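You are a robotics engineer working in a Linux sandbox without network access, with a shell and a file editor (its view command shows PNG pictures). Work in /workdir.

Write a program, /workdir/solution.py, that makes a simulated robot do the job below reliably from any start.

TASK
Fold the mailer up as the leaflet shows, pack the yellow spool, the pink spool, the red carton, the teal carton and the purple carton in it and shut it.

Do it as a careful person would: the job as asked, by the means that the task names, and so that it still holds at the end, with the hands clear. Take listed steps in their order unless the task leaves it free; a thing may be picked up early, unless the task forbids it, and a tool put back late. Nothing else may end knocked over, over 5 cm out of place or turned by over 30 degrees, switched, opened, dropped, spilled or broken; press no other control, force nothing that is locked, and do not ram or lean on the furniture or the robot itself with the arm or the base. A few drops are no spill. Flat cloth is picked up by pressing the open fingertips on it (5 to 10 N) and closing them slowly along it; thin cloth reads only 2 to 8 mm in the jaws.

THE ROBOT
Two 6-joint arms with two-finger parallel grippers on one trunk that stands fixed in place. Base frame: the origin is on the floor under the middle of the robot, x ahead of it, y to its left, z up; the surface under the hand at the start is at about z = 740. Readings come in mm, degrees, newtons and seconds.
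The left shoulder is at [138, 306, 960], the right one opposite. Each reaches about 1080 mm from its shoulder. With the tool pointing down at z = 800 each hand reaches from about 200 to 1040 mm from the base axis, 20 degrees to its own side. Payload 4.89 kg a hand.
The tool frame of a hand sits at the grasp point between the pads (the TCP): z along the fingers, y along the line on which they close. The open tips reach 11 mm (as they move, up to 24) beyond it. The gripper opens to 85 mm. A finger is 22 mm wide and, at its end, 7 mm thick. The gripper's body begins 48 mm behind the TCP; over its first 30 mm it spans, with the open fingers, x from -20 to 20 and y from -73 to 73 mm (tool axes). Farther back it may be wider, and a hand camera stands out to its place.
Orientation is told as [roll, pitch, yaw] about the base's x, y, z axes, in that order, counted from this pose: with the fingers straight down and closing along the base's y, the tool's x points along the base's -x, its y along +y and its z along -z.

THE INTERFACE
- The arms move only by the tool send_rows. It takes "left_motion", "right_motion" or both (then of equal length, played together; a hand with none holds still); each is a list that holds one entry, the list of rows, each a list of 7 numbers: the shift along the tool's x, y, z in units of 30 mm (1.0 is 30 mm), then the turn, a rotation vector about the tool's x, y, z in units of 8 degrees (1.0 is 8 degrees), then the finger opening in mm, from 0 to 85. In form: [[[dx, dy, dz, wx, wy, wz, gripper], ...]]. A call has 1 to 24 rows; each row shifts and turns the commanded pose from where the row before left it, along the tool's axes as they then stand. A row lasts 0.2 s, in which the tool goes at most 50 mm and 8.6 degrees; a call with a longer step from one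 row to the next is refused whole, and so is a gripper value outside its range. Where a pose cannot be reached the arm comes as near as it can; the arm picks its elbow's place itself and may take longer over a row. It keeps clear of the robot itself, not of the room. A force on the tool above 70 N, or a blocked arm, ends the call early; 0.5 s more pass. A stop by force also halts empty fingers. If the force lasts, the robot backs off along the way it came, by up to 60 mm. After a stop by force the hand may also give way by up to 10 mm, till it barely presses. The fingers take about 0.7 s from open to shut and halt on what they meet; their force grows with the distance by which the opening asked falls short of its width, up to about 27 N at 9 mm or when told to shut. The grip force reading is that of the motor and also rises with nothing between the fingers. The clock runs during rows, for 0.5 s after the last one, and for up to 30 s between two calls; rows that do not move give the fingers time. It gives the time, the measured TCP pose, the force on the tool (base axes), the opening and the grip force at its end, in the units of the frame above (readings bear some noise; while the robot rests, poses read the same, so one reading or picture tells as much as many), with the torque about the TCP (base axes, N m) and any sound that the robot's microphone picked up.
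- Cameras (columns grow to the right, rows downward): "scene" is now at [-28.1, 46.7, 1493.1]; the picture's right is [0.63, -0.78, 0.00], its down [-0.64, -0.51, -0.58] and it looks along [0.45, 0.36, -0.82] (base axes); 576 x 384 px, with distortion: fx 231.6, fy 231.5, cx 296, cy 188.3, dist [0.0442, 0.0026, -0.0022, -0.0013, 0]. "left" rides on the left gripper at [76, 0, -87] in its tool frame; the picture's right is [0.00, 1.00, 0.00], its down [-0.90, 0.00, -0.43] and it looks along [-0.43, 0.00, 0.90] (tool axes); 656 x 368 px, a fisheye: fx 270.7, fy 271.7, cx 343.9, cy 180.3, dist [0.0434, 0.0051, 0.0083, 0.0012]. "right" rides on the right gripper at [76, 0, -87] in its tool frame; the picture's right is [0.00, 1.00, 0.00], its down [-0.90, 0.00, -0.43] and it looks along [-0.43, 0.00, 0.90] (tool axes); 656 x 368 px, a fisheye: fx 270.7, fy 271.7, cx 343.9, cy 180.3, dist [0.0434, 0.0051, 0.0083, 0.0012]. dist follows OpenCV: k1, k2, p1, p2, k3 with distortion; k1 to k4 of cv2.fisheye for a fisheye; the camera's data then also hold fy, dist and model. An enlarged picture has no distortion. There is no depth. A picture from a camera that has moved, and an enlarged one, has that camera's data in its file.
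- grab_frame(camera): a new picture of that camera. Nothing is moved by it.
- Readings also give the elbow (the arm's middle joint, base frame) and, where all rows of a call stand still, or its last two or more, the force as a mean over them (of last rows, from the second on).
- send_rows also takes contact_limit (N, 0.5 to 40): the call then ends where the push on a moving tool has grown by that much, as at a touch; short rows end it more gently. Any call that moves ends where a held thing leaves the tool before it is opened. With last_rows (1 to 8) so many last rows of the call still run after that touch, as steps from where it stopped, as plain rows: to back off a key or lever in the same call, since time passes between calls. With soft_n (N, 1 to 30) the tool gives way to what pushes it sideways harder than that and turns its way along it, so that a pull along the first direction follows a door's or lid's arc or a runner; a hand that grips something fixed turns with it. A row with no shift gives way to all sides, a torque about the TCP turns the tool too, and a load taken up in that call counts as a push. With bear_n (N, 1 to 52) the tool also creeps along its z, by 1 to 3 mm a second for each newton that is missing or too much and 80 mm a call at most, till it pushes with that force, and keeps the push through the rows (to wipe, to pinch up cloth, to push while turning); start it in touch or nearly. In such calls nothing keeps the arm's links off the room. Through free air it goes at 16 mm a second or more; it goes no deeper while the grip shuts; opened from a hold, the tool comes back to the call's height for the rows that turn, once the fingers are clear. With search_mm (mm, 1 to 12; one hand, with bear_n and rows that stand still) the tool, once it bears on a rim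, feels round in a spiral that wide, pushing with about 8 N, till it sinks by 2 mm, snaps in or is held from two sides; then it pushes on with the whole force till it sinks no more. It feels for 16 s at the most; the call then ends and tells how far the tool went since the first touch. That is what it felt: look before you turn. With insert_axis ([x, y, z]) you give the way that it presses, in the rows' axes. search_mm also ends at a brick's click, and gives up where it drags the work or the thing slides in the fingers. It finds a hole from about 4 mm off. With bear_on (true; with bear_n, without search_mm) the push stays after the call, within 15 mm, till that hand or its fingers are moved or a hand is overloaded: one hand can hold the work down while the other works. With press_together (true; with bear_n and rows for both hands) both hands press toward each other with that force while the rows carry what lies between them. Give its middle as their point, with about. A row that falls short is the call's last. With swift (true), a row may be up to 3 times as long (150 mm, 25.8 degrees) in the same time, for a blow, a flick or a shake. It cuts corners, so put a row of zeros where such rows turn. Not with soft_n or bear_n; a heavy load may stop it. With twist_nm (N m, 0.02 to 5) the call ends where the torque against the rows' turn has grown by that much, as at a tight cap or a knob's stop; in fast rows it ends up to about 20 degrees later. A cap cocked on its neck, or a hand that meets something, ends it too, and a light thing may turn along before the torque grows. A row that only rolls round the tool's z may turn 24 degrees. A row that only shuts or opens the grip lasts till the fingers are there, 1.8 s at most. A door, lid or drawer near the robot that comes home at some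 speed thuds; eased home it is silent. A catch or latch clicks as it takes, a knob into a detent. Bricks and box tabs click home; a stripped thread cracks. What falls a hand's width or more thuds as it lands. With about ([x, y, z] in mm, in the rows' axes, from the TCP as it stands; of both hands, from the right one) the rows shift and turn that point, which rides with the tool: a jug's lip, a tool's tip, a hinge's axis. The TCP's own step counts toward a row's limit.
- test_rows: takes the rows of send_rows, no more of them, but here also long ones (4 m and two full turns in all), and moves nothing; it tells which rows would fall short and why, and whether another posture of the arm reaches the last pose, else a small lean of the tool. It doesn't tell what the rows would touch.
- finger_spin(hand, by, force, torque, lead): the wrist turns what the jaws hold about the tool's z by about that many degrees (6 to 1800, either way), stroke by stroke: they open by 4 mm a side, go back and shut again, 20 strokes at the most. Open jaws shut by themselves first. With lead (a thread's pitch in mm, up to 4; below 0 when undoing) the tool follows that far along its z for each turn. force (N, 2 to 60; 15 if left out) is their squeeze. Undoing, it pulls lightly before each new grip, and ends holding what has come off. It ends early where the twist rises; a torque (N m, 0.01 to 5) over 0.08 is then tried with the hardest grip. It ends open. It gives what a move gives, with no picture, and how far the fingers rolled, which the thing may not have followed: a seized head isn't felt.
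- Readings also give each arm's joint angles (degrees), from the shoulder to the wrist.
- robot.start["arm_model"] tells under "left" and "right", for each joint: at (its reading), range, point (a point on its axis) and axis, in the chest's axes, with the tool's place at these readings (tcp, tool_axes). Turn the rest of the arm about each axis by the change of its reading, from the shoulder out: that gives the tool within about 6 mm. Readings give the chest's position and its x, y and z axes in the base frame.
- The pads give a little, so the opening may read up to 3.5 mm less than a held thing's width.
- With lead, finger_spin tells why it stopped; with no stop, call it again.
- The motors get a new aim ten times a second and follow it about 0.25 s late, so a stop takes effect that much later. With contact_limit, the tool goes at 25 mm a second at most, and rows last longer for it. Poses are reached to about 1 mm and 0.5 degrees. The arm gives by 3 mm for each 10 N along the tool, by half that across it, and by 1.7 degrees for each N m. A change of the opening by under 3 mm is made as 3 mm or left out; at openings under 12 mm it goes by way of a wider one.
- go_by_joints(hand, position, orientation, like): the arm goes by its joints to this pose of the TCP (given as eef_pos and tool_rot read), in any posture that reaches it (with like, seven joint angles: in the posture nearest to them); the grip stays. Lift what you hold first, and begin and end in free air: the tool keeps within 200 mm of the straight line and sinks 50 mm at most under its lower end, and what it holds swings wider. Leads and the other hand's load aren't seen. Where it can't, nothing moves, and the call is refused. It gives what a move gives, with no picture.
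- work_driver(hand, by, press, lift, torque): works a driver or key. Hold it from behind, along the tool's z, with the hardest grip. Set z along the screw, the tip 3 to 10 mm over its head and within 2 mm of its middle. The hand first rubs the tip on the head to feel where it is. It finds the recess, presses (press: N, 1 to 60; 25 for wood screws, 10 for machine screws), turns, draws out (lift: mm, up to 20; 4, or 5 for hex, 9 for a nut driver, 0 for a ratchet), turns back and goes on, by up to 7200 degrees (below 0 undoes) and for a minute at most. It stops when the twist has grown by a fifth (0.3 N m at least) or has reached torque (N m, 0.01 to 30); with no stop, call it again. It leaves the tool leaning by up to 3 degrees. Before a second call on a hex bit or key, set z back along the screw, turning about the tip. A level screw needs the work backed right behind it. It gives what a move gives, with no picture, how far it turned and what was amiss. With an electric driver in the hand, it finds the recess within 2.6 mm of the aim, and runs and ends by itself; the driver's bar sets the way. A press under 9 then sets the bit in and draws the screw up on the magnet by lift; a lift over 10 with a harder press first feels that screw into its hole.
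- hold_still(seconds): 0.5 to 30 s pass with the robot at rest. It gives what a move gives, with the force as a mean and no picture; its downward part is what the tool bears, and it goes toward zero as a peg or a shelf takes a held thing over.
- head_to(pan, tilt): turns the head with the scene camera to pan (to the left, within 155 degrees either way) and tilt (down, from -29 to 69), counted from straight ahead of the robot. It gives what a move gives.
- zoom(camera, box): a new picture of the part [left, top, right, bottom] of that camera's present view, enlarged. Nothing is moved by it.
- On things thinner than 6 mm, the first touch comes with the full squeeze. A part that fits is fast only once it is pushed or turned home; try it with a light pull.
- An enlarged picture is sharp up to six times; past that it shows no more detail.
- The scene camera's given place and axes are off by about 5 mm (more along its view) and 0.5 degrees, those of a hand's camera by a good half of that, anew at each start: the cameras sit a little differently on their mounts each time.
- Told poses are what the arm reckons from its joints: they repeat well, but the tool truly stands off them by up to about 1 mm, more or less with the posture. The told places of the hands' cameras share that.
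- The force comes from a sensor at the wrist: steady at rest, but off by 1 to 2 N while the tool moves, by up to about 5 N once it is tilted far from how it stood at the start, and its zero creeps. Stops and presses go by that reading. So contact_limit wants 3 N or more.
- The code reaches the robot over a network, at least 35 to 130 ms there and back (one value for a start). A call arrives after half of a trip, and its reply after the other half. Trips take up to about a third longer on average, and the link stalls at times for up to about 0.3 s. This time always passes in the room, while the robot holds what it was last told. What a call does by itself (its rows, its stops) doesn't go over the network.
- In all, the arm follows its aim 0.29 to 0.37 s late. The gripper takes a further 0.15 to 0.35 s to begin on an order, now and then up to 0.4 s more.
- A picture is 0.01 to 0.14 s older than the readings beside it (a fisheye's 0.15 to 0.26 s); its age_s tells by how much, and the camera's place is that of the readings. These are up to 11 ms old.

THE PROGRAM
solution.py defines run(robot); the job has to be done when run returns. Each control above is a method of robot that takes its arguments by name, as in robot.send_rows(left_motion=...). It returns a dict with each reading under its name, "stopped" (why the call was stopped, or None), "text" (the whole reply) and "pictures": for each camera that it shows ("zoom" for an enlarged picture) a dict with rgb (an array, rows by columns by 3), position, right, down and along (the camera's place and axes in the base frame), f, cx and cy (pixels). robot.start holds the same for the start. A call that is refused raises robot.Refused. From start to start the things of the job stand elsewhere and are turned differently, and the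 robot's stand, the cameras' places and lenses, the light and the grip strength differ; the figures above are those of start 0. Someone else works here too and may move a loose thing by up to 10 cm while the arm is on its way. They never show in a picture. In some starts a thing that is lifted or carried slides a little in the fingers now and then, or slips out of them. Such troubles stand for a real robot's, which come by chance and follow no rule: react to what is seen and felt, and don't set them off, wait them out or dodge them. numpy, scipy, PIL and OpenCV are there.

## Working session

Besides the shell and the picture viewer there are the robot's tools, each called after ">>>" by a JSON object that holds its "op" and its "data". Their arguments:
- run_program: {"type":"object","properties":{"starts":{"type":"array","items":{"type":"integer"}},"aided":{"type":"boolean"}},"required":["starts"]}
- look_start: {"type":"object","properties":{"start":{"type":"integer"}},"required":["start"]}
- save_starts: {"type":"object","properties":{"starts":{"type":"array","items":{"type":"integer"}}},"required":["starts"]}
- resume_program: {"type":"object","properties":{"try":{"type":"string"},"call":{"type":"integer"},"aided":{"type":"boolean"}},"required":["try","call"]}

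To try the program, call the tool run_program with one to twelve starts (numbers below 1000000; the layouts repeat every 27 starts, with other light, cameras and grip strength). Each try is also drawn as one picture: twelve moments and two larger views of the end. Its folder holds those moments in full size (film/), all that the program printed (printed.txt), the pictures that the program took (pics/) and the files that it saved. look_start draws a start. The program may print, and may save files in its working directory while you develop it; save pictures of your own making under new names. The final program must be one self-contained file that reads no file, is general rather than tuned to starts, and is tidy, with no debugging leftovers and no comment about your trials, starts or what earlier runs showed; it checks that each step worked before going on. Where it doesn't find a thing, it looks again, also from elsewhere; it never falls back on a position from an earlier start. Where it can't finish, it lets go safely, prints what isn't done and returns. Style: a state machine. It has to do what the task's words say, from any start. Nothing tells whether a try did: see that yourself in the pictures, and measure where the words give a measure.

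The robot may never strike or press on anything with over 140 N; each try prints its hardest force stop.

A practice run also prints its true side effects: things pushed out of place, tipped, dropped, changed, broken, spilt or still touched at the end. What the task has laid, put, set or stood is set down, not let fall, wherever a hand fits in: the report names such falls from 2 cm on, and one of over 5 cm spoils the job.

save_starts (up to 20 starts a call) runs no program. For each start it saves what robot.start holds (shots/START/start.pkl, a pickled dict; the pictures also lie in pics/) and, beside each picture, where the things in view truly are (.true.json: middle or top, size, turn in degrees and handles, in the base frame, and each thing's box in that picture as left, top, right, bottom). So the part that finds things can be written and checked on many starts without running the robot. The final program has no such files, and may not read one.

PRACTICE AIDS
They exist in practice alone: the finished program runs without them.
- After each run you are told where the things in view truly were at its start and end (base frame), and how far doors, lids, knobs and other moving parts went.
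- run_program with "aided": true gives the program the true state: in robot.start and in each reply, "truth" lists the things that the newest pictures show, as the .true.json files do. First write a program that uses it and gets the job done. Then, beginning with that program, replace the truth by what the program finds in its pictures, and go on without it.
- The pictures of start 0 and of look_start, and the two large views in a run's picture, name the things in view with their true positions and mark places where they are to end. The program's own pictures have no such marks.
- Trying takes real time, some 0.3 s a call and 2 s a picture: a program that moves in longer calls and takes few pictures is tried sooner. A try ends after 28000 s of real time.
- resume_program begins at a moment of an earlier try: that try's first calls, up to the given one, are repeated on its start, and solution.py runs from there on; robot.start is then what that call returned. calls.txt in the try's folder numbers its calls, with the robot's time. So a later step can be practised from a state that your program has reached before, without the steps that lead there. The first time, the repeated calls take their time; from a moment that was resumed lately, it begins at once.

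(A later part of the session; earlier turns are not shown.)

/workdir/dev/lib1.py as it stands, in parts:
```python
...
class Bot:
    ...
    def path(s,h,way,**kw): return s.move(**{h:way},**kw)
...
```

>>> {"op": "run_program", "data": {"starts": [6009,6010,6012,6013,6015,6016,6018,6019,7025,7049,7053,7057]}}

```text
start 6009: the program ran to its end; ended at 842 s after 471 calls; force stops 0; side effects: none; picture: runs/078_start6009/film.png
truly, at the start (base frame, mm): mailer middle [675.0, 67.0, 741.0], turned 17.0 degrees; yellow spool middle [833.0, 251.0, 748.0], turned 171.0 degrees; mailer inside top [674.0, 68.0, 743.0], turned 17.0 degrees; pink spool middle [895.0, 195.0, 748.0], turned 71.0 degrees; red carton middle [456.0, -34.0, 748.0], turned -164.0 degrees; teal carton middle [620.0, -204.0, 748.0], turned 4.0 degrees; purple carton middle [407.0, -76.0, 748.0], turned -47.0 degrees; mailer left front ear middle [582.0, -63.0, 741.0], turned to -0.0 degrees (shut 90.0, open 0.0); mailer lid middle [621.0, 245.0, 741.0], turned to -0.0 degrees (shut 90.0, open 0.0); mailer left lid wing middle [510.0, 215.0, 741.0], turned to 0.0 degrees (shut 90.0, open 0.0); mailer inner wall middle [718.0, -77.0, 741.0], turned to -0.0 degrees (shut 90.0, open 0.0); mailer left side middle [554.0, 30.0, 741.0], turned to 0.0 degrees (shut 90.0, open 0.0); mailer wall top middle [710.0, -51.0, 741.0], turned to -0.0 degrees (shut 90.0, open 0.0); mailer lid flap middle [596.0, 327.0, 741.0], turned to 0.0 degrees (shut 90.0, open 0.0); mailer back wall middle [647.0, 158.0, 741.0], turned to -0.0 degrees (shut 90.0, open 0.0); mailer front wall middle [702.0, -25.0, 741.0], turned to -0.0 degrees (shut 90.0, open 0.0)
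truly, at the end (base frame, mm): mailer middle [578.0, 6.0, 741.0], turned -45.0 degrees; mailer wall top middle [530.0, -42.0, 790.0], turned to 84.1 degrees (shut 90.0, open 0.0)
truly, parts that move: mailer left front ear turns from 90 (shut) to 0 (open) degrees: -0 at the start, -60 to 145.3 on the way, 89.6 at the end; mailer lid turns from 90 (shut) to 0 (open) degrees: -0 at the start, -0 to 92 on the way, 92 at the end; mailer left lid wing turns from 90 (shut) to 0 (open) degrees: 0 at the start, 0 to 159.2 on the way, 92.5 at the end; mailer inner wall turns from 90 (shut) to 0 (open) degrees: -0 at the start, -0 to 109 on the way, 95 at the end; mailer left side turns from 90 (shut) to 0 (open) degrees: 0 at the start, 0 to 155.1 on the way, 90 at the end; mailer wall top turns from 90 (shut) to 0 (open) degrees: -0 at the start, -0 to 97.3 on the way, 84.1 at the end; mailer lid flap turns from 90 (shut) to 0 (open) degrees: 0 at the start, 0 to 94.4 on the way, 87.5 at the end; mailer back wall turns from 90 (shut) to 0 (open) degrees: -0 at the start, -0 to 90.7 on the way, 87.3 at the end

start 6010: the program ran to its end; ended at 743 s after 435 calls; force stops 0; side effects: none; picture: runs/078_start6010/film.png
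truly, at the start (base frame, mm): mailer middle [688.0, 101.0, 741.0], turned -168.0 degrees; yellow spool middle [829.0, 326.0, 748.0], turned 63.0 degrees; mailer inside top [689.0, 100.0, 743.0], turned -168.0 degrees; pink spool middle [886.0, 236.0, 748.0], turned 164.0 degrees; red carton middle [536.0, -312.0, 748.0], turned 178.0 degrees; teal carton middle [418.0, 47.0, 748.0], turned 143.0 degrees; purple carton middle [609.0, -250.0, 748.0], turned -73.0 degrees; mailer lid flap middle [744.0, -165.0, 741.0], turned to 0.0 degrees (shut 90.0, open 0.0); mailer right lid wing middle [615.0, -107.0, 741.0], turned to 0.0 degrees (shut 90.0, open 0.0); mailer lid middle [727.0, -81.0, 741.0], turned to -0.0 degrees (shut 90.0, open 0.0); mailer inner wall middle [658.0, 248.0, 741.0], turned to -0.0 degrees (shut 90.0, open 0.0); mailer wall top middle [663.0, 222.0, 741.0], turned to -0.0 degrees (shut 90.0, open 0.0); mailer front wall middle [669.0, 195.0, 741.0], turned to -0.0 degrees (shut 90.0, open 0.0); mailer right back ear middle [585.0, -18.0, 741.0], turned to 0.0 degrees (shut 90.0, open 0.0); mailer back wall middle [708.0, 8.0, 741.0], turned to -0.0 degrees (shut 90.0, open 0.0); mailer left lid wing middle [840.0, -60.0, 741.0], turned to 0.0 degrees (shut 90.0, open 0.0)
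truly, at the end (base frame, mm): mailer middle [584.0, -6.0, 741.0], turned -108.0 degrees
truly, parts that move: mailer lid flap turns from 90 (shut) to 0 (open) degrees: 0 at the start, 0 to 98.5 on the way, 87.6 at the end; mailer right lid wing turns from 90 (shut) to 0 (open) degrees: 0 at the start, 0 to 156.2 on the way, 90.6 at the end; mailer lid turns from 90 (shut) to 0 (open) degrees: -0 at the start, -0 to 91.9 on the way, 91.9 at the end; mailer inner wall turns from 90 (shut) to 0 (open) degrees: -0 at the start, -0 to 109.3 on the way, 91.6 at the end; mailer wall top turns from 90 (shut) to 0 (open) degrees: -0 at the start, -0 to 97.7 on the way, 87.6 at the end; mailer front wall turns from 90 (shut) to 0 (open) degrees: -0 at the start, -0 to 90.6 on the way, 89.4 at the end; mailer right back ear turns from 90 (shut) to 0 (open) degrees: 0 at the start, -59.4 to 165.5 on the way, 89.4 at the end; mailer back wall turns from 90 (shut) to 0 (open) degrees: -0 at the start, -0 to 90.7 on the way, 87.3 at the end

start 6012: the program ran to its end; ended at 743 s after 445 calls; force stops 0; side effects: none; picture: runs/078_start6012/film.png
truly, at the start (base frame, mm): mailer middle [459.0, 306.0, 741.0], turned -86.0 degrees; yellow spool middle [375.0, 648.0, 748.0], turned -83.0 degrees; mailer inside top [461.0, 306.0, 743.0], turned -86.0 degrees; pink spool middle [503.0, 623.0, 748.0], turned -151.0 degrees; red carton middle [471.0, 1.0, 748.0], turned 123.0 degrees; teal carton middle [429.0, 100.0, 748.0], turned -44.0 degrees; purple carton middle [619.0, 100.0, 748.0], turned -152.0 degrees; mailer left side middle [450.0, 431.0, 741.0], turned to 0.0 degrees (shut 90.0, open 0.0); mailer left front ear middle [353.0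, 424.0, 741.0], turned to -0.0 degrees (shut 90.0, open 0.0); mailer right back ear middle [564.0, 188.0, 741.0], turned to 0.0 degrees (shut 90.0, open 0.0); mailer right side middle [469.0, 181.0, 741.0], turned to 0.0 degrees (shut 90.0, open 0.0); mailer left back ear middle [545.0, 439.0, 741.0], turned to 0.0 degrees (shut 90.0, open 0.0); mailer right lid wing middle [657.0, 206.0, 741.0], turned to 0.0 degrees (shut 90.0, open 0.0); mailer front wall middle [364.0, 299.0, 741.0], turned to -0.0 degrees (shut 90.0, open 0.0); mailer right front ear middle [372.0, 173.0, 741.0], turned to -0.0 degrees (shut 90.0, open 0.0); mailer wall top middle [337.0, 297.0, 741.0], turned to -0.0 degrees (shut 90.0, open 0.0)
truly, at the end (base frame, mm): mailer middle [522.0, 220.0, 741.0], turned -79.0 degrees
truly, parts that move: mailer left side turns from 90 (shut) to 0 (open) degrees: 0 at the start, 0 to 157.4 on the way, 90 at the end; mailer left front ear turns from 90 (shut) to 0 (open) degrees: -0 at the start, -67.2 to 144.8 on the way, 89.6 at the end; mailer right back ear turns from 90 (shut) to 0 (open) degrees: 0 at the start, -68 to 165.7 on the way, 89.4 at the end; mailer right side turns from 90 (shut) to 0 (open) degrees: 0 at the start, 0 to 157.6 on the way, 90 at the end; mailer left back ear turns from 90 (shut) to 0 (open) degrees: 0 at the start, -67.2 to 165.2 on the way, 89.4 at the end; mailer right lid wing turns from 90 (shut) to 0 (open) degrees: 0 at the start, 0 to 158.8 on the way, 92 at the end; mailer front wall turns from 90 (shut) to 0 (open) degrees: -0 at the start, -0.1 to 90.6 on the way, 89.4 at the end; mailer right front ear turns from 90 (shut) to 0 (open) degrees: -0 at the start, -68.1 to 144.4 on the way, 89.6 at the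 end

start 6013: the program ran to its end; ended at 889 s after 544 calls; force stops 0; side effects: none; picture: runs/078_start6013/film.png
truly, at the start (base frame, mm): mailer middle [623.0, 449.0, 741.0], turned 107.0 degrees; yellow spool middle [326.0, 707.0, 748.0], turned -3.0 degrees; mailer inside top [622.0, 449.0, 743.0], turned 107.0 degrees; pink spool middle [403.0, 662.0, 748.0], turned -170.0 degrees; red carton middle [638.0, 97.0, 748.0], turned 147.0 degrees; teal carton middle [328.0, 235.0, 748.0], turned 91.0 degrees; purple carton middle [608.0, 208.0, 748.0], turned 128.0 degrees; bell sinker middle [405.0, 960.0, 753.0], turned -90.0 degrees; bell sinker middle [405.0, 1030.0, 753.0], turned -90.0 degrees; mailer left lid wing middle [475.0, 285.0, 741.0], turned to 0.0 degrees (shut 90.0, open 0.0); bell sinker middle [405.0, 1100.0, 753.0], turned -90.0 degrees; mailer left back ear middle [568.0, 302.0, 741.0], turned to 0.0 degrees (shut 90.0, open 0.0); red bead pot middle [515.0, 960.0, 753.0], turned -90.0 degrees; blue swivel pot middle [515.0, 1030.0, 753.0], turned -90.0 degrees; mailer left side middle [660.0, 329.0, 741.0], turned to 0.0 degrees (shut 90.0, open 0.0); mailer lid flap middle [363.0, 371.0, 741.0], turned to 0.0 degrees (shut 90.0, open 0.0)
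truly, at the end (base frame, mm): mailer middle [488.0, 145.0, 741.0], turned -89.0 degrees; mailer left side middle [487.0, 246.0, 766.0], turned to 89.9 degrees (shut 90.0, open 0.0); mailer left lid wing middle [491.0, 241.0, 772.0], turned to 93.2 degrees (shut 90.0, open 0.0)
truly, parts that move: mailer left lid wing turns from 90 (shut) to 0 (open) degrees: 0 at the start, 0 to 161.3 on the way, 93.2 at the end; mailer left back ear turns from 90 (shut) to 0 (open) degrees: 0 at the start, -62.6 to 164.6 on the way, 89.4 at the end; mailer left side turns from 90 (shut) to 0 (open) degrees: 0 at the start, 0 to 156 on the way, 89.9 at the end; mailer lid flap turns from 90 (shut) to 0 (open) degrees: 0 at the start, 0 to 101 on the way, 87.2 at the end; mailer lid turns from 90 (shut) to 0 (open) degrees: 0 at the start, 0 to 92.4 on the way, 92.4 at the end; mailer right lid wing turns from 90 (shut) to 0 (open) degrees: 0 at the start, 0 to 157.2 on the way, 91 at the end; mailer back wall turns from 90 (shut) to 0 (open) degrees: -0 at the start, -0.1 to 90.7 on the way, 87.3 at the end; mailer right back ear turns from 90 (shut) to 0 (open) degrees: 0 at the start, -64 to 165.7 on the way, 89.4 at the end

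start 6015: the program ran to its end; ended at 784 s after 458 calls; force stops 0; side effects: none; picture: runs/078_start6015/film.png
truly, at the start (base frame, mm): mailer middle [694.0, -53.0, 741.0], turned -128.0 degrees; yellow spool middle [907.0, 35.0, 748.0], turned -155.0 degrees; mailer inside top [695.0, -54.0, 743.0], turned -128.0 degrees; pink spool middle [817.0, 191.0, 748.0], turned 136.0 degrees; red carton middle [444.0, -71.0, 748.0], turned -97.0 degrees; teal carton middle [473.0, -277.0, 748.0], turned 106.0 degrees; purple carton middle [539.0, -218.0, 748.0], turned -178.0 degrees; mailer right side middle [617.0, -153.0, 741.0], turned to 0.0 degrees (shut 90.0, open 0.0); mailer right back ear middle [693.0, -210.0, 741.0], turned to 0.0 degrees (shut 90.0, open 0.0); mailer inner wall middle [575.0, 39.0, 741.0], turned to -0.0 degrees (shut 90.0, open 0.0); mailer right front ear middle [540.0, -93.0, 741.0], turned to -0.0 degrees (shut 90.0, open 0.0); mailer wall top middle [596.0, 22.0, 741.0], turned to -0.0 degrees (shut 90.0, open 0.0); mailer right lid wing middle [774.0, -259.0, 741.0], turned to 0.0 degrees (shut 90.0, open 0.0); mailer left front ear middle [693.0, 106.0, 741.0], turned to -0.0 degrees (shut 90.0, open 0.0); mailer front wall middle [618.0, 5.0, 741.0], turned to -0.0 degrees (shut 90.0, open 0.0); mailer back wall middle [770.0, -111.0, 741.0], turned to -0.0 degrees (shut 90.0, open 0.0)
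truly, at the end (base frame, mm): mailer middle [598.0, -74.0, 741.0], turned -113.0 degrees
truly, parts that move: mailer right side turns from 90 (shut) to 0 (open) degrees: 0 at the start, 0 to 151.5 on the way, 89.2 at the end; mailer right back ear turns from 90 (shut) to 0 (open) degrees: 0 at the start, -47.1 to 165.6 on the way, 89.4 at the end; mailer inner wall turns from 90 (shut) to 0 (open) degrees: -0 at the start, -0 to 108.6 on the way, 90.9 at the end; mailer right front ear turns from 90 (shut) to 0 (open) degrees: -0 at the start, -47.1 to 146.5 on the way, 89.6 at the end; mailer wall top turns from 90 (shut) to 0 (open) degrees: -0 at the start, -0 to 97.2 on the way, 88.2 at the end; mailer right lid wing turns from 90 (shut) to 0 (open) degrees: 0 at the start, 0 to 157.4 on the way, 91.2 at the end; mailer left front ear turns from 90 (shut) to 0 (open) degrees: -0 at the start, -68 to 143.3 on the way, 89.6 at the end; mailer front wall turns from 90 (shut) to 0 (open) degrees: -0 at the start, -0.1 to 90.7 on the way, 89.4 at the end

start 6016: the program ran to its end; ended at 926 s after 541 calls; force stops 0; side effects: none; picture: runs/078_start6016/film.png
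truly, at the start (base frame, mm): mailer middle [635.0, 385.0, 741.0], turned 61.0 degrees; yellow spool middle [376.0, 691.0, 748.0], turned 107.0 degrees; mailer inside top [633.0, 386.0, 743.0], turned 61.0 degrees; pink spool middle [589.0, 645.0, 748.0], turned -84.0 degrees; red carton middle [372.0, 273.0, 748.0], turned 180.0 degrees; teal carton middle [576.0, 102.0, 748.0], turned 97.0 degrees; purple carton middle [397.0, 158.0, 748.0], turned 63.0 degrees; mailer lid flap middle [397.0, 519.0, 741.0], turned to 0.0 degrees (shut 90.0, open 0.0); mailer lid middle [472.0, 477.0, 741.0], turned to 0.0 degrees (shut 90.0, open 0.0); mailer right lid wing middle [526.0, 578.0, 741.0], turned to 0.0 degrees (shut 90.0, open 0.0); mailer back wall middle [551.0, 432.0, 741.0], turned to -0.0 degrees (shut 90.0, open 0.0); mailer left lid wing middle [413.0, 378.0, 741.0], turned to 0.0 degrees (shut 90.0, open 0.0); mailer right back ear middle [613.0, 541.0, 741.0], turned to 0.0 degrees (shut 90.0, open 0.0); mailer left back ear middle [490.0, 323.0, 741.0], turned to 0.0 degrees (shut 90.0, open 0.0); mailer right side middle [696.0, 495.0, 741.0], turned to 0.0 degrees (shut 90.0, open 0.0); mailer left side middle [573.0, 276.0, 741.0], turned to 0.0 degrees (shut 90.0, open 0.0)
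truly, at the end (base frame, mm): mailer middle [488.0, 140.0, 741.0], turned -87.0 degrees; mailer left lid wing middle [488.0, 236.0, 774.0], turned to 93.5 degrees (shut 90.0, open 0.0); mailer left side middle [484.0, 242.0, 766.0], turned to 90.0 degrees (shut 90.0, open 0.0)
truly, parts that move: mailer lid flap turns from 90 (shut) to 0 (open) degrees: 0 at the start, 0 to 97.1 on the way, 88.6 at the end; mailer lid turns from 90 (shut) to 0 (open) degrees: 0 at the start, 0 to 90.7 on the way, 90.7 at the end; mailer right lid wing turns from 90 (shut) to 0 (open) degrees: 0 at the start, -0.1 to 160.5 on the way, 93.2 at the end; mailer back wall turns from 90 (shut) to 0 (open) degrees: -0 at the start, -0.2 to 90.7 on the way, 87.2 at the end; mailer left lid wing turns from 90 (shut) to 0 (open) degrees: 0 at the start, 0 to 161.2 on the way, 93.5 at the end; mailer right back ear turns from 90 (shut) to 0 (open) degrees: 0 at the start, -59.8 to 165.7 on the way, 89.7 at the end; mailer left back ear turns from 90 (shut) to 0 (open) degrees: 0 at the start, -67.7 to 166 on the way, 89.7 at the end; mailer right side turns from 90 (shut) to 0 (open) degrees: 0 at the start, 0 to 155.1 on the way, 90 at the end
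Trouble trying to make room to work: the teal carton has slipped out.

start 6018: the program ran to its end; ended at 828 s after 469 calls; force stops 0; side effects: none; picture: runs/078_start6018/film.png
truly, at the start (base frame, mm): mailer middle [759.0, 49.0, 741.0], turned -148.0 degrees; yellow spool middle [975.0, 292.0, 748.0], turned -32.0 degrees; mailer inside top [760.0, 47.0, 743.0], turned -148.0 degrees; pink spool middle [869.0, 309.0, 748.0], turned 115.0 degrees; red carton middle [504.0, -26.0, 748.0], turned 44.0 degrees; teal carton middle [759.0, -300.0, 748.0], turned 88.0 degrees; purple carton middle [599.0, -134.0, 748.0], turned 145.0 degrees; mailer right back ear middle [703.0, -98.0, 741.0], turned to 0.0 degrees (shut 90.0, open 0.0); mailer right side middle [653.0, -18.0, 741.0], turned to 0.0 degrees (shut 90.0, open 0.0); mailer right lid wing middle [762.0, -173.0, 741.0], turned to 0.0 degrees (shut 90.0, open 0.0); mailer inner wall middle [680.0, 176.0, 741.0], turned to -0.0 degrees (shut 90.0, open 0.0); mailer right front ear middle [601.0, 65.0, 741.0], turned to -0.0 degrees (shut 90.0, open 0.0); mailer wall top middle [694.0, 153.0, 741.0], turned to -0.0 degrees (shut 90.0, open 0.0); mailer back wall middle [810.0, -32.0, 741.0], turned to -0.0 degrees (shut 90.0, open 0.0); mailer lid middle [858.0, -109.0, 741.0], turned to -0.0 degrees (shut 90.0, open 0.0); mailer front wall middle [709.0, 130.0, 741.0], turned to -0.0 degrees (shut 90.0, open 0.0)
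truly, at the end (base frame, mm): mailer middle [585.0, -54.0, 741.0], turned -99.0 degrees
truly, parts that move: mailer right back ear turns from 90 (shut) to 0 (open) degrees: 0 at the start, -53.2 to 166.2 on the way, 89.4 at the end; mailer right side turns from 90 (shut) to 0 (open) degrees: 0 at the start, 0 to 153.2 on the way, 89.9 at the end; mailer right lid wing turns from 90 (shut) to 0 (open) degrees: 0 at the start, 0 to 158.5 on the way, 92 at the end; mailer inner wall turns from 90 (shut) to 0 (open) degrees: -0 at the start, -0 to 109.6 on the way, 87.5 at the end; mailer right front ear turns from 90 (shut) to 0 (open) degrees: -0 at the start, -53.2 to 145.6 on the way, 89.6 at the end; mailer wall top turns from 90 (shut) to 0 (open) degrees: -0 at the start, -0 to 97.5 on the way, 91.7 at the end; mailer back wall turns from 90 (shut) to 0 (open) degrees: -0 at the start, -0.1 to 90.7 on the way, 87.3 at the end; mailer lid turns from 90 (shut) to 0 (open) degrees: -0 at the start, -0 to 92.3 on the way, 92.3 at the end

start 6019: the program ran to its end; ended at 802 s after 470 calls; force stops 0; side effects: none; picture: runs/078_start6019/film.png
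truly, at the start (base frame, mm): mailer middle [563.0, 372.0, 741.0], turned -108.0 degrees; yellow spool middle [468.0, 620.0, 748.0], turned 17.0 degrees; mailer inside top [565.0, 372.0, 743.0], turned -108.0 degrees; pink spool middle [338.0, 664.0, 748.0], turned 172.0 degrees; red carton middle [327.0, 181.0, 748.0], turned -95.0 degrees; teal carton middle [489.0, 127.0, 748.0], turned 80.0 degrees; purple carton middle [553.0, 50.0, 748.0], turned 73.0 degrees; mailer left front ear middle [510.0, 522.0, 741.0], turned to -0.0 degrees (shut 90.0, open 0.0); mailer right back ear middle [614.0, 223.0, 741.0], turned to 0.0 degrees (shut 90.0, open 0.0); mailer right side middle [524.0, 253.0, 741.0], turned to 0.0 degrees (shut 90.0, open 0.0); mailer right lid wing middle [707.0, 203.0, 741.0], turned to 0.0 degrees (shut 90.0, open 0.0); mailer left side middle [603.0, 491.0, 741.0], turned to 0.0 degrees (shut 90.0, open 0.0); mailer inner wall middle [421.0, 419.0, 741.0], turned to -0.0 degrees (shut 90.0, open 0.0); mailer wall top middle [446.0, 411.0, 741.0], turned to -0.0 degrees (shut 90.0, open 0.0); mailer front wall middle [472.0, 402.0, 741.0], turned to -0.0 degrees (shut 90.0, open 0.0); mailer right front ear middle [431.0, 284.0, 741.0], turned to -0.0 degrees (shut 90.0, open 0.0)
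truly, at the end (base frame, mm): mailer middle [491.0, 122.0, 741.0], turned -93.0 degrees
truly, parts that move: mailer left front ear turns from 90 (shut) to 0 (open) degrees: -0 at the start, -66.4 to 146.5 on the way, 89.6 at the end; mailer right back ear turns from 90 (shut) to 0 (open) degrees: 0 at the start, -65.9 to 165.5 on the way, 89.4 at the end; mailer right side turns from 90 (shut) to 0 (open) degrees: 0 at the start, 0 to 157 on the way, 89.9 at the end; mailer right lid wing turns from 90 (shut) to 0 (open) degrees: 0 at the start, 0 to 160.1 on the way, 92.5 at the end; mailer left side turns from 90 (shut) to 0 (open) degrees: 0 at the start, 0 to 157.1 on the way, 89.9 at the end; mailer inner wall turns from 90 (shut) to 0 (open) degrees: -0 at the start, -0 to 109.1 on the way, 92.6 at the end; mailer wall top turns from 90 (shut) to 0 (open) degrees: -0 at the start, -0 to 97.3 on the way, 86.6 at the end; mailer front wall turns from 90 (shut) to 0 (open) degrees: -0 at the start, -0.1 to 90.6 on the way, 89.4 at the end

start 7025: the program ran to its end; ended at 802 s after 463 calls; force stops 0; side effects: none; picture: runs/078_start7025/film.png
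truly, at the start (base frame, mm): mailer middle [427.0, 375.0, 741.0], turned -94.0 degrees; yellow spool middle [429.0, 692.0, 748.0], turned 7.0 degrees; mailer inside top [429.0, 375.0, 743.0], turned -94.0 degrees; pink spool middle [294.0, 643.0, 748.0], turned -54.0 degrees; red carton middle [362.0, 133.0, 748.0], turned 16.0 degrees; teal carton middle [453.0, 112.0, 748.0], turned -51.0 degrees; purple carton middle [691.0, 163.0, 748.0], turned 179.0 degrees; mailer right back ear middle [515.0, 244.0, 741.0], turned to 0.0 degrees (shut 90.0, open 0.0); mailer right side middle [420.0, 249.0, 741.0], turned to 0.0 degrees (shut 90.0, open 0.0); bell sinker middle [405.0, 960.0, 753.0], turned -90.0 degrees; mailer right lid wing middle [609.0, 248.0, 741.0], turned to 0.0 degrees (shut 90.0, open 0.0); mailer right front ear middle [322.0, 256.0, 741.0], turned to -0.0 degrees (shut 90.0, open 0.0); bell sinker middle [405.0, 1030.0, 753.0], turned -90.0 degrees; mailer back wall middle [523.0, 369.0, 741.0], turned to -0.0 degrees (shut 90.0, open 0.0); red bead pot middle [515.0, 960.0, 753.0], turned -90.0 degrees; mailer lid middle [613.0, 363.0, 741.0], turned to -0.0 degrees (shut 90.0, open 0.0)
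truly, at the end (base frame, mm): mailer middle [489.0, 150.0, 741.0], turned -88.0 degrees
truly, parts that move: mailer right back ear turns from 90 (shut) to 0 (open) degrees: 0 at the start, -69.3 to 165.6 on the way, 89.4 at the end; mailer right side turns from 90 (shut) to 0 (open) degrees: 0 at the start, 0 to 158 on the way, 89.9 at the end; mailer right lid wing turns from 90 (shut) to 0 (open) degrees: 0 at the start, 0 to 160.2 on the way, 92.5 at the end; mailer right front ear turns from 90 (shut) to 0 (open) degrees: -0 at the start, -69.4 to 145 on the way, 89.6 at the end; mailer back wall turns from 90 (shut) to 0 (open) degrees: -0 at the start, -0 to 90.7 on the way, 87.3 at the end; mailer lid turns from 90 (shut) to 0 (open) degrees: -0 at the start, -0 to 91.9 on the way, 91.9 at the end; mailer left front ear turns from 90 (shut) to 0 (open) degrees: -0 at the start, -65.4 to 146.5 on the way, 89.6 at the end; mailer left side turns from 90 (shut) to 0 (open) degrees: 0 at the start, 0 to 156.8 on the way, 90 at the end

start 7049: the program ran to its end; ended at 763 s after 458 calls; force stops 0; side effects: none; picture: runs/078_start7049/film.png
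truly, at the start (base frame, mm): mailer middle [673.0, 45.0, 741.0], turned -137.0 degrees; yellow spool middle [812.0, 258.0, 748.0], turned -116.0 degrees; mailer inside top [674.0, 44.0, 743.0], turned -137.0 degrees; pink spool middle [952.0, 188.0, 748.0], turned -91.0 degrees; red carton middle [299.0, -112.0, 748.0], turned -108.0 degrees; teal carton middle [452.0, -68.0, 748.0], turned 93.0 degrees; purple carton middle [641.0, -209.0, 748.0], turned 85.0 degrees; mailer right back ear middle [646.0, -110.0, 741.0], turned to 0.0 degrees (shut 90.0, open 0.0); mailer right side middle [581.0, -40.0, 741.0], turned to 0.0 degrees (shut 90.0, open 0.0); mailer right lid wing middle [717.0, -172.0, 741.0], turned to 0.0 degrees (shut 90.0, open 0.0); mailer right front ear middle [515.0, 31.0, 741.0], turned to -0.0 degrees (shut 90.0, open 0.0); mailer left front ear middle [699.0, 202.0, 741.0], turned to -0.0 degrees (shut 90.0, open 0.0); mailer inner wall middle [571.0, 155.0, 741.0], turned to -0.0 degrees (shut 90.0, open 0.0); mailer wall top middle [590.0, 135.0, 741.0], turned to -0.0 degrees (shut 90.0, open 0.0); mailer front wall middle [608.0, 115.0, 741.0], turned to -0.0 degrees (shut 90.0, open 0.0); mailer back wall middle [738.0, -25.0, 741.0], turned to -0.0 degrees (shut 90.0, open 0.0)
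truly, at the end (base frame, mm): mailer middle [604.0, 37.0, 741.0], turned -72.0 degrees
truly, parts that move: mailer right back ear turns from 90 (shut) to 0 (open) degrees: 0 at the start, -41.9 to 165 on the way, 89.8 at the end; mailer right side turns from 90 (shut) to 0 (open) degrees: 0 at the start, 0 to 150.2 on the way, 89.1 at the end; mailer right lid wing turns from 90 (shut) to 0 (open) degrees: 0 at the start, 0 to 157.1 on the way, 90.9 at the end; mailer right front ear turns from 90 (shut) to 0 (open) degrees: -0 at the start, -42 to 144.4 on the way, 89.6 at the end; mailer left front ear turns from 90 (shut) to 0 (open) degrees: -0 at the start, -62.6 to 145 on the way, 89.6 at the end; mailer inner wall turns from 90 (shut) to 0 (open) degrees: -0 at the start, -0 to 108.5 on the way, 91.6 at the end; mailer wall top turns from 90 (shut) to 0 (open) degrees: -0 at the start, -0 to 97.3 on the way, 87.6 at the end; mailer front wall turns from 90 (shut) to 0 (open) degrees: -0 at the start, -0.1 to 90.7 on the way, 89.4 at the end

start 7053: the program ran to its end; ended at 737 s after 433 calls; force stops 0; side effects: none; picture: runs/078_start7053/film.png
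truly, at the start (base frame, mm): mailer middle [627.0, 62.0, 741.0], turned -165.0 degrees; yellow spool middle [792.0, 367.0, 748.0], turned -139.0 degrees; mailer inside top [628.0, 60.0, 743.0], turned -165.0 degrees; pink spool middle [854.0, 192.0, 748.0], turned -43.0 degrees; red carton middle [441.0, -212.0, 748.0], turned -17.0 degrees; teal carton middle [683.0, -278.0, 748.0], turned -64.0 degrees; purple carton middle [411.0, -52.0, 748.0], turned -95.0 degrees; mailer inner wall middle [590.0, 207.0, 741.0], turned to -0.0 degrees (shut 90.0, open 0.0); mailer wall top middle [596.0, 181.0, 741.0], turned to -0.0 degrees (shut 90.0, open 0.0); mailer front wall middle [603.0, 155.0, 741.0], turned to -0.0 degrees (shut 90.0, open 0.0); mailer right lid wing middle [563.0, -150.0, 741.0], turned to 0.0 degrees (shut 90.0, open 0.0); mailer left front ear middle [724.0, 188.0, 741.0], turned to -0.0 degrees (shut 90.0, open 0.0); mailer right back ear middle [530.0, -62.0, 741.0], turned to 0.0 degrees (shut 90.0, open 0.0); mailer lid middle [674.0, -118.0, 741.0], turned to -0.0 degrees (shut 90.0, open 0.0); mailer right front ear middle [481.0, 125.0, 741.0], turned to -0.0 degrees (shut 90.0, open 0.0); mailer lid flap middle [696.0, -202.0, 741.0], turned to 0.0 degrees (shut 90.0, open 0.0)
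truly, at the end (base frame, mm): mailer middle [577.0, -12.0, 741.0], turned -106.0 degrees
truly, parts that move: mailer inner wall turns from 90 (shut) to 0 (open) degrees: -0 at the start, -0 to 108.9 on the way, 87.2 at the end; mailer wall top turns from 90 (shut) to 0 (open) degrees: -0 at the start, -0 to 97.3 on the way, 91.9 at the end; mailer front wall turns from 90 (shut) to 0 (open) degrees: -0 at the start, -0.1 to 90.6 on the way, 89.4 at the end; mailer right lid wing turns from 90 (shut) to 0 (open) degrees: 0 at the start, 0 to 157 on the way, 91 at the end; mailer left front ear turns from 90 (shut) to 0 (open) degrees: -0 at the start, -61.1 to 144.5 on the way, 89.6 at the end; mailer right back ear turns from 90 (shut) to 0 (open) degrees: 0 at the start, -56.1 to 166.8 on the way, 89.4 at the end; mailer lid turns from 90 (shut) to 0 (open) degrees: -0 at the start, -0 to 92.1 on the way, 92.1 at the end; mailer right front ear turns from 90 (shut) to 0 (open) degrees: -0 at the start, -56.1 to 146.6 on the way, 89.6 at the end

start 7057: the program ran to its end; ended at 764 s after 446 calls; force stops 0; side effects: none; picture: runs/078_start7057/film.png
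truly, at the start (base frame, mm): mailer middle [621.0, 28.0, 741.0], turned -140.0 degrees; yellow spool middle [764.0, 200.0, 748.0], turned 169.0 degrees; mailer inside top [622.0, 27.0, 743.0], turned -140.0 degrees; pink spool middle [869.0, 21.0, 748.0], turned -126.0 degrees; red carton middle [511.0, -176.0, 748.0], turned -129.0 degrees; teal carton middle [431.0, -98.0, 748.0], turned 134.0 degrees; purple carton middle [675.0, -332.0, 748.0], turned 163.0 degrees; mailer left front ear middle [655.0, 183.0, 741.0], turned to -0.0 degrees (shut 90.0, open 0.0); mailer inner wall middle [525.0, 143.0, 741.0], turned to -0.0 degrees (shut 90.0, open 0.0); mailer wall top middle [542.0, 123.0, 741.0], turned to -0.0 degrees (shut 90.0, open 0.0); mailer front wall middle [560.0, 102.0, 741.0], turned to -0.0 degrees (shut 90.0, open 0.0); mailer right lid wing middle [653.0, -191.0, 741.0], turned to 0.0 degrees (shut 90.0, open 0.0); mailer left side middle [718.0, 108.0, 741.0], turned to 0.0 degrees (shut 90.0, open 0.0); mailer right back ear middle [585.0, -125.0, 741.0], turned to 0.0 degrees (shut 90.0, open 0.0); mailer right front ear middle [462.0, 23.0, 741.0], turned to -0.0 degrees (shut 90.0, open 0.0); mailer lid flap middle [794.0, -182.0, 741.0], turned to 0.0 degrees (shut 90.0, open 0.0)
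truly, at the end (base frame, mm): mailer middle [588.0, -77.0, 741.0], turned -113.0 degrees; mailer right lid wing middle [554.0, -168.0, 775.0], turned to 90.8 degrees (shut 90.0, open 0.0); mailer right side middle [549.0, -171.0, 766.0], turned to 89.9 degrees (shut 90.0, open 0.0)
truly, parts that move: mailer left front ear turns from 90 (shut) to 0 (open) degrees: -0 at the start, -58.8 to 145 on the way, 89.6 at the end; mailer inner wall turns from 90 (shut) to 0 (open) degrees: -0 at the start, -0 to 109 on the way, 90.2 at the end; mailer wall top turns from 90 (shut) to 0 (open) degrees: -0 at the start, -0 to 97 on the way, 88.9 at the end; mailer front wall turns from 90 (shut) to 0 (open) degrees: -0 at the start, -0 to 90.6 on the way, 89.4 at the end; mailer right lid wing turns from 90 (shut) to 0 (open) degrees: 0 at the start, 0 to 157.1 on the way, 90.8 at the end; mailer left side turns from 90 (shut) to 0 (open) degrees: 0 at the start, 0 to 154.8 on the way, 89.9 at the end; mailer right back ear turns from 90 (shut) to 0 (open) degrees: 0 at the start, -67.5 to 164.1 on the way, 89.4 at the end; mailer right front ear turns from 90 (shut) to 0 (open) degrees: -0 at the start, -67.5 to 145.2 on the way, 89.6 at the end
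```

```bash
cd /workdir && cat dev/ends && dev/ends 078 300; for d in runs/078_*; do echo $d: $(cat $d/printed.txt | head -5); done; ls runs/078_start6009 runs/078_start6009/film
```

```text
#!/bin/bash
# ends RUN : montage of the last film frame of each start
cd /workdir; fs=""; for d in runs/$1_start*; do f=$(ls $d/film/*.png | tail -1); cp $f /tmp/e_${d##*start}.png; fs="$fs /tmp/e_${d##*start}.png"; done
python3 dev/mont.py /tmp/m.png 4 ${2:-340} $fs
runs/078_start6009:
runs/078_start6010:
runs/078_start6012:
runs/078_start6013:
runs/078_start6015:
runs/078_start6016: Trouble trying to make room to work: the teal carton has slipped out.
runs/078_start6018:
runs/078_start6019:
runs/078_start7025:
runs/078_start7049:
runs/078_start7053:
runs/078_start7057:
runs/078_start6009:
calls.txt
film
film.png
pics
printed.txt
solution.py

runs/078_start6009/film:
00_0s.png
01_24s.png
02_79s.png
03_125s.png
04_166s.png
05_206s.png
06_264s.png
07_329s.png
08_407s.png
09_562s.png
10_698s.png
11_842s.png
```

View /tmp/m.png

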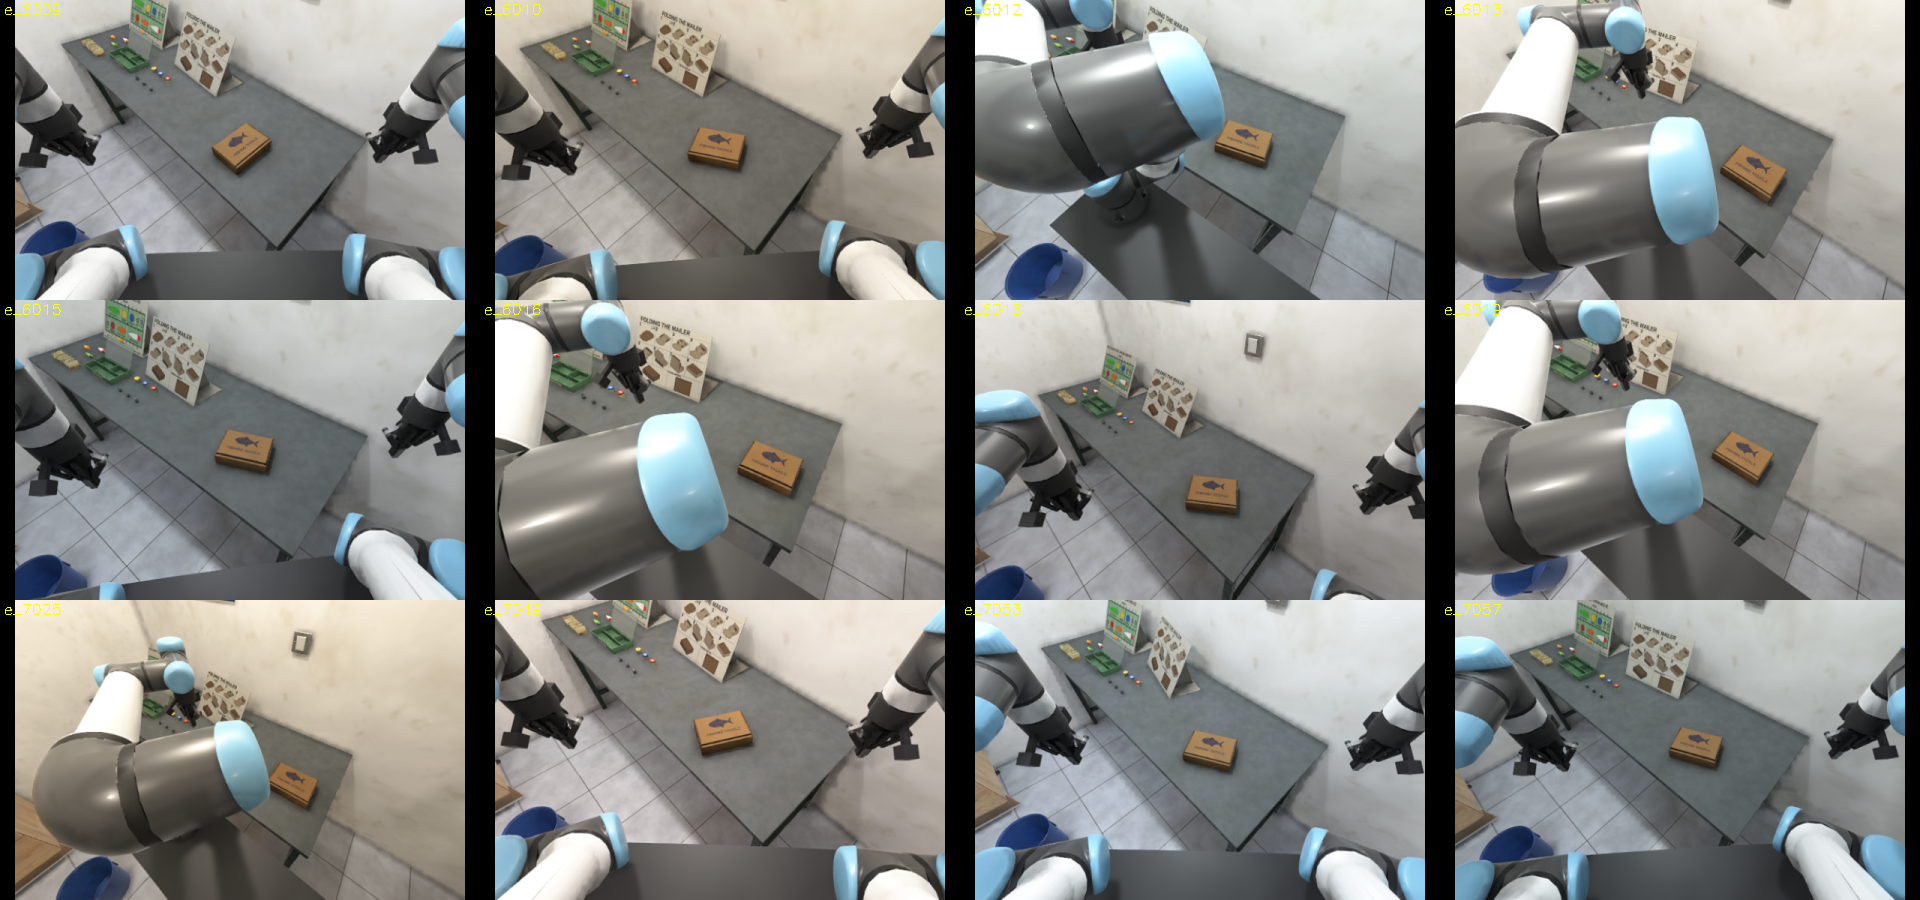

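```bash
cd /workdir && ls runs/078_start6012/pics | tail -24; tail -42 runs/078_start6012/calls.txt | cut -c1-110
```

```text
448_zoom.json
448_zoom.png
449_left.json
449_left.png
455_left.json
455_left.png
457_left.json
457_left.png
458_zoom.json
458_zoom.png
459_left.json
459_left.png
462_zoom.json
462_zoom.png
463_left.json
463_left.png
464_right.json
464_right.png
486_zoom.json
486_zoom.png
487_left.json
487_left.png
488_right.json
488_right.png
404 670.3 s send_rows
405 675.4 s send_rows
406 675.5 s zoom
407 675.6 s grab_frame
408 676.7 s send_rows
409 680.1 s send_rows
410 682.2 s send_rows
411 684.1 s send_rows
412 684.2 s grab_frame
413 688.0 s send_rows
414 688.1 s grab_frame
415 688.2 s zoom
416 688.3 s grab_frame
417 695.0 s send_rows
418 696.3 s send_rows
419 696.4 s zoom
420 696.4 s grab_frame
421 696.5 s grab_frame
422 697.8 s send_rows
423 699.5 s send_rows
424 700.8 s send_rows
425 706.4 s send_rows
426 707.7 s send_rows
427 709.4 s send_rows
428 713.4 s send_rows
429 715.3 s send_rows
430 716.6 s send_rows
431 717.9 s send_rows
432 718.8 s send_rows
433 720.9 s send_rows
434 724.6 s send_rows
435 726.2 s send_rows
436 727.7 s send_rows
437 729.4 s send_rows
438 730.5 s send_rows
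439 732.0 s send_rows
440 733.5 s send_rows
441 738.1 s hold_still
442 738.1 s zoom
443 738.2 s grab_frame
444 738.3 s grab_frame
445 743.4 s send_rows
```

```bash
cd /workdir && cat > dev/e32.py <<'EOF'
import glob, sys, os, re
from PIL import Image, ImageDraw
run=sys.argv[1]
rowsA=[];rowsB=[]
for d in sorted(glob.glob(f'runs/{run}_start*')):
    z=sorted(glob.glob(d+'/pics/*_zoom.png'), key=lambda p:int(os.path.basename(p).split('_')[0]))
    allp=sorted(glob.glob(d+'/pics/*.png'), key=lambda p:int(os.path.basename(p).split('_')[0]))
    n=lambda p:int(os.path.basename(p).split('_')[0])
    # contents: the hand picture just before the third-last zoom
    k=n(z[-3])
    c=[p for p in allp if n(p)<k and 'zoom' not in p and 'scene' not in p][-1]
    s=d.split('start')[-1]
    a=Image.open(c).convert('RGB'); w,h=a.size; a=a.crop((w//2-170,20,w//2+190,300)).resize((450,350))
    ImageDraw.Draw(a).text((4,4),s,fill='yellow'); rowsA.append(a)
    b=Image.open(z[-1]).convert('RGB'); b.thumbnail((450,350)); bb=Image.new('RGB',(450,350)); bb.paste(b,(0,0)); ImageDraw.Draw(bb).text((4,4),s,fill='yellow'); rowsB.append(bb)
for name,rows in (('/tmp/mA.png',rowsA),('/tmp/mB.png',rowsB)):
    m=Image.new('RGB',(450*4,350*((len(rows)+3)//4)))
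    for i,r in enumerate(rows): m.paste(r,(450*(i%4),350*(i//4)))
    m.save(name)
EOF
python3 dev/e32.py 078
```

```text
(no output)
```

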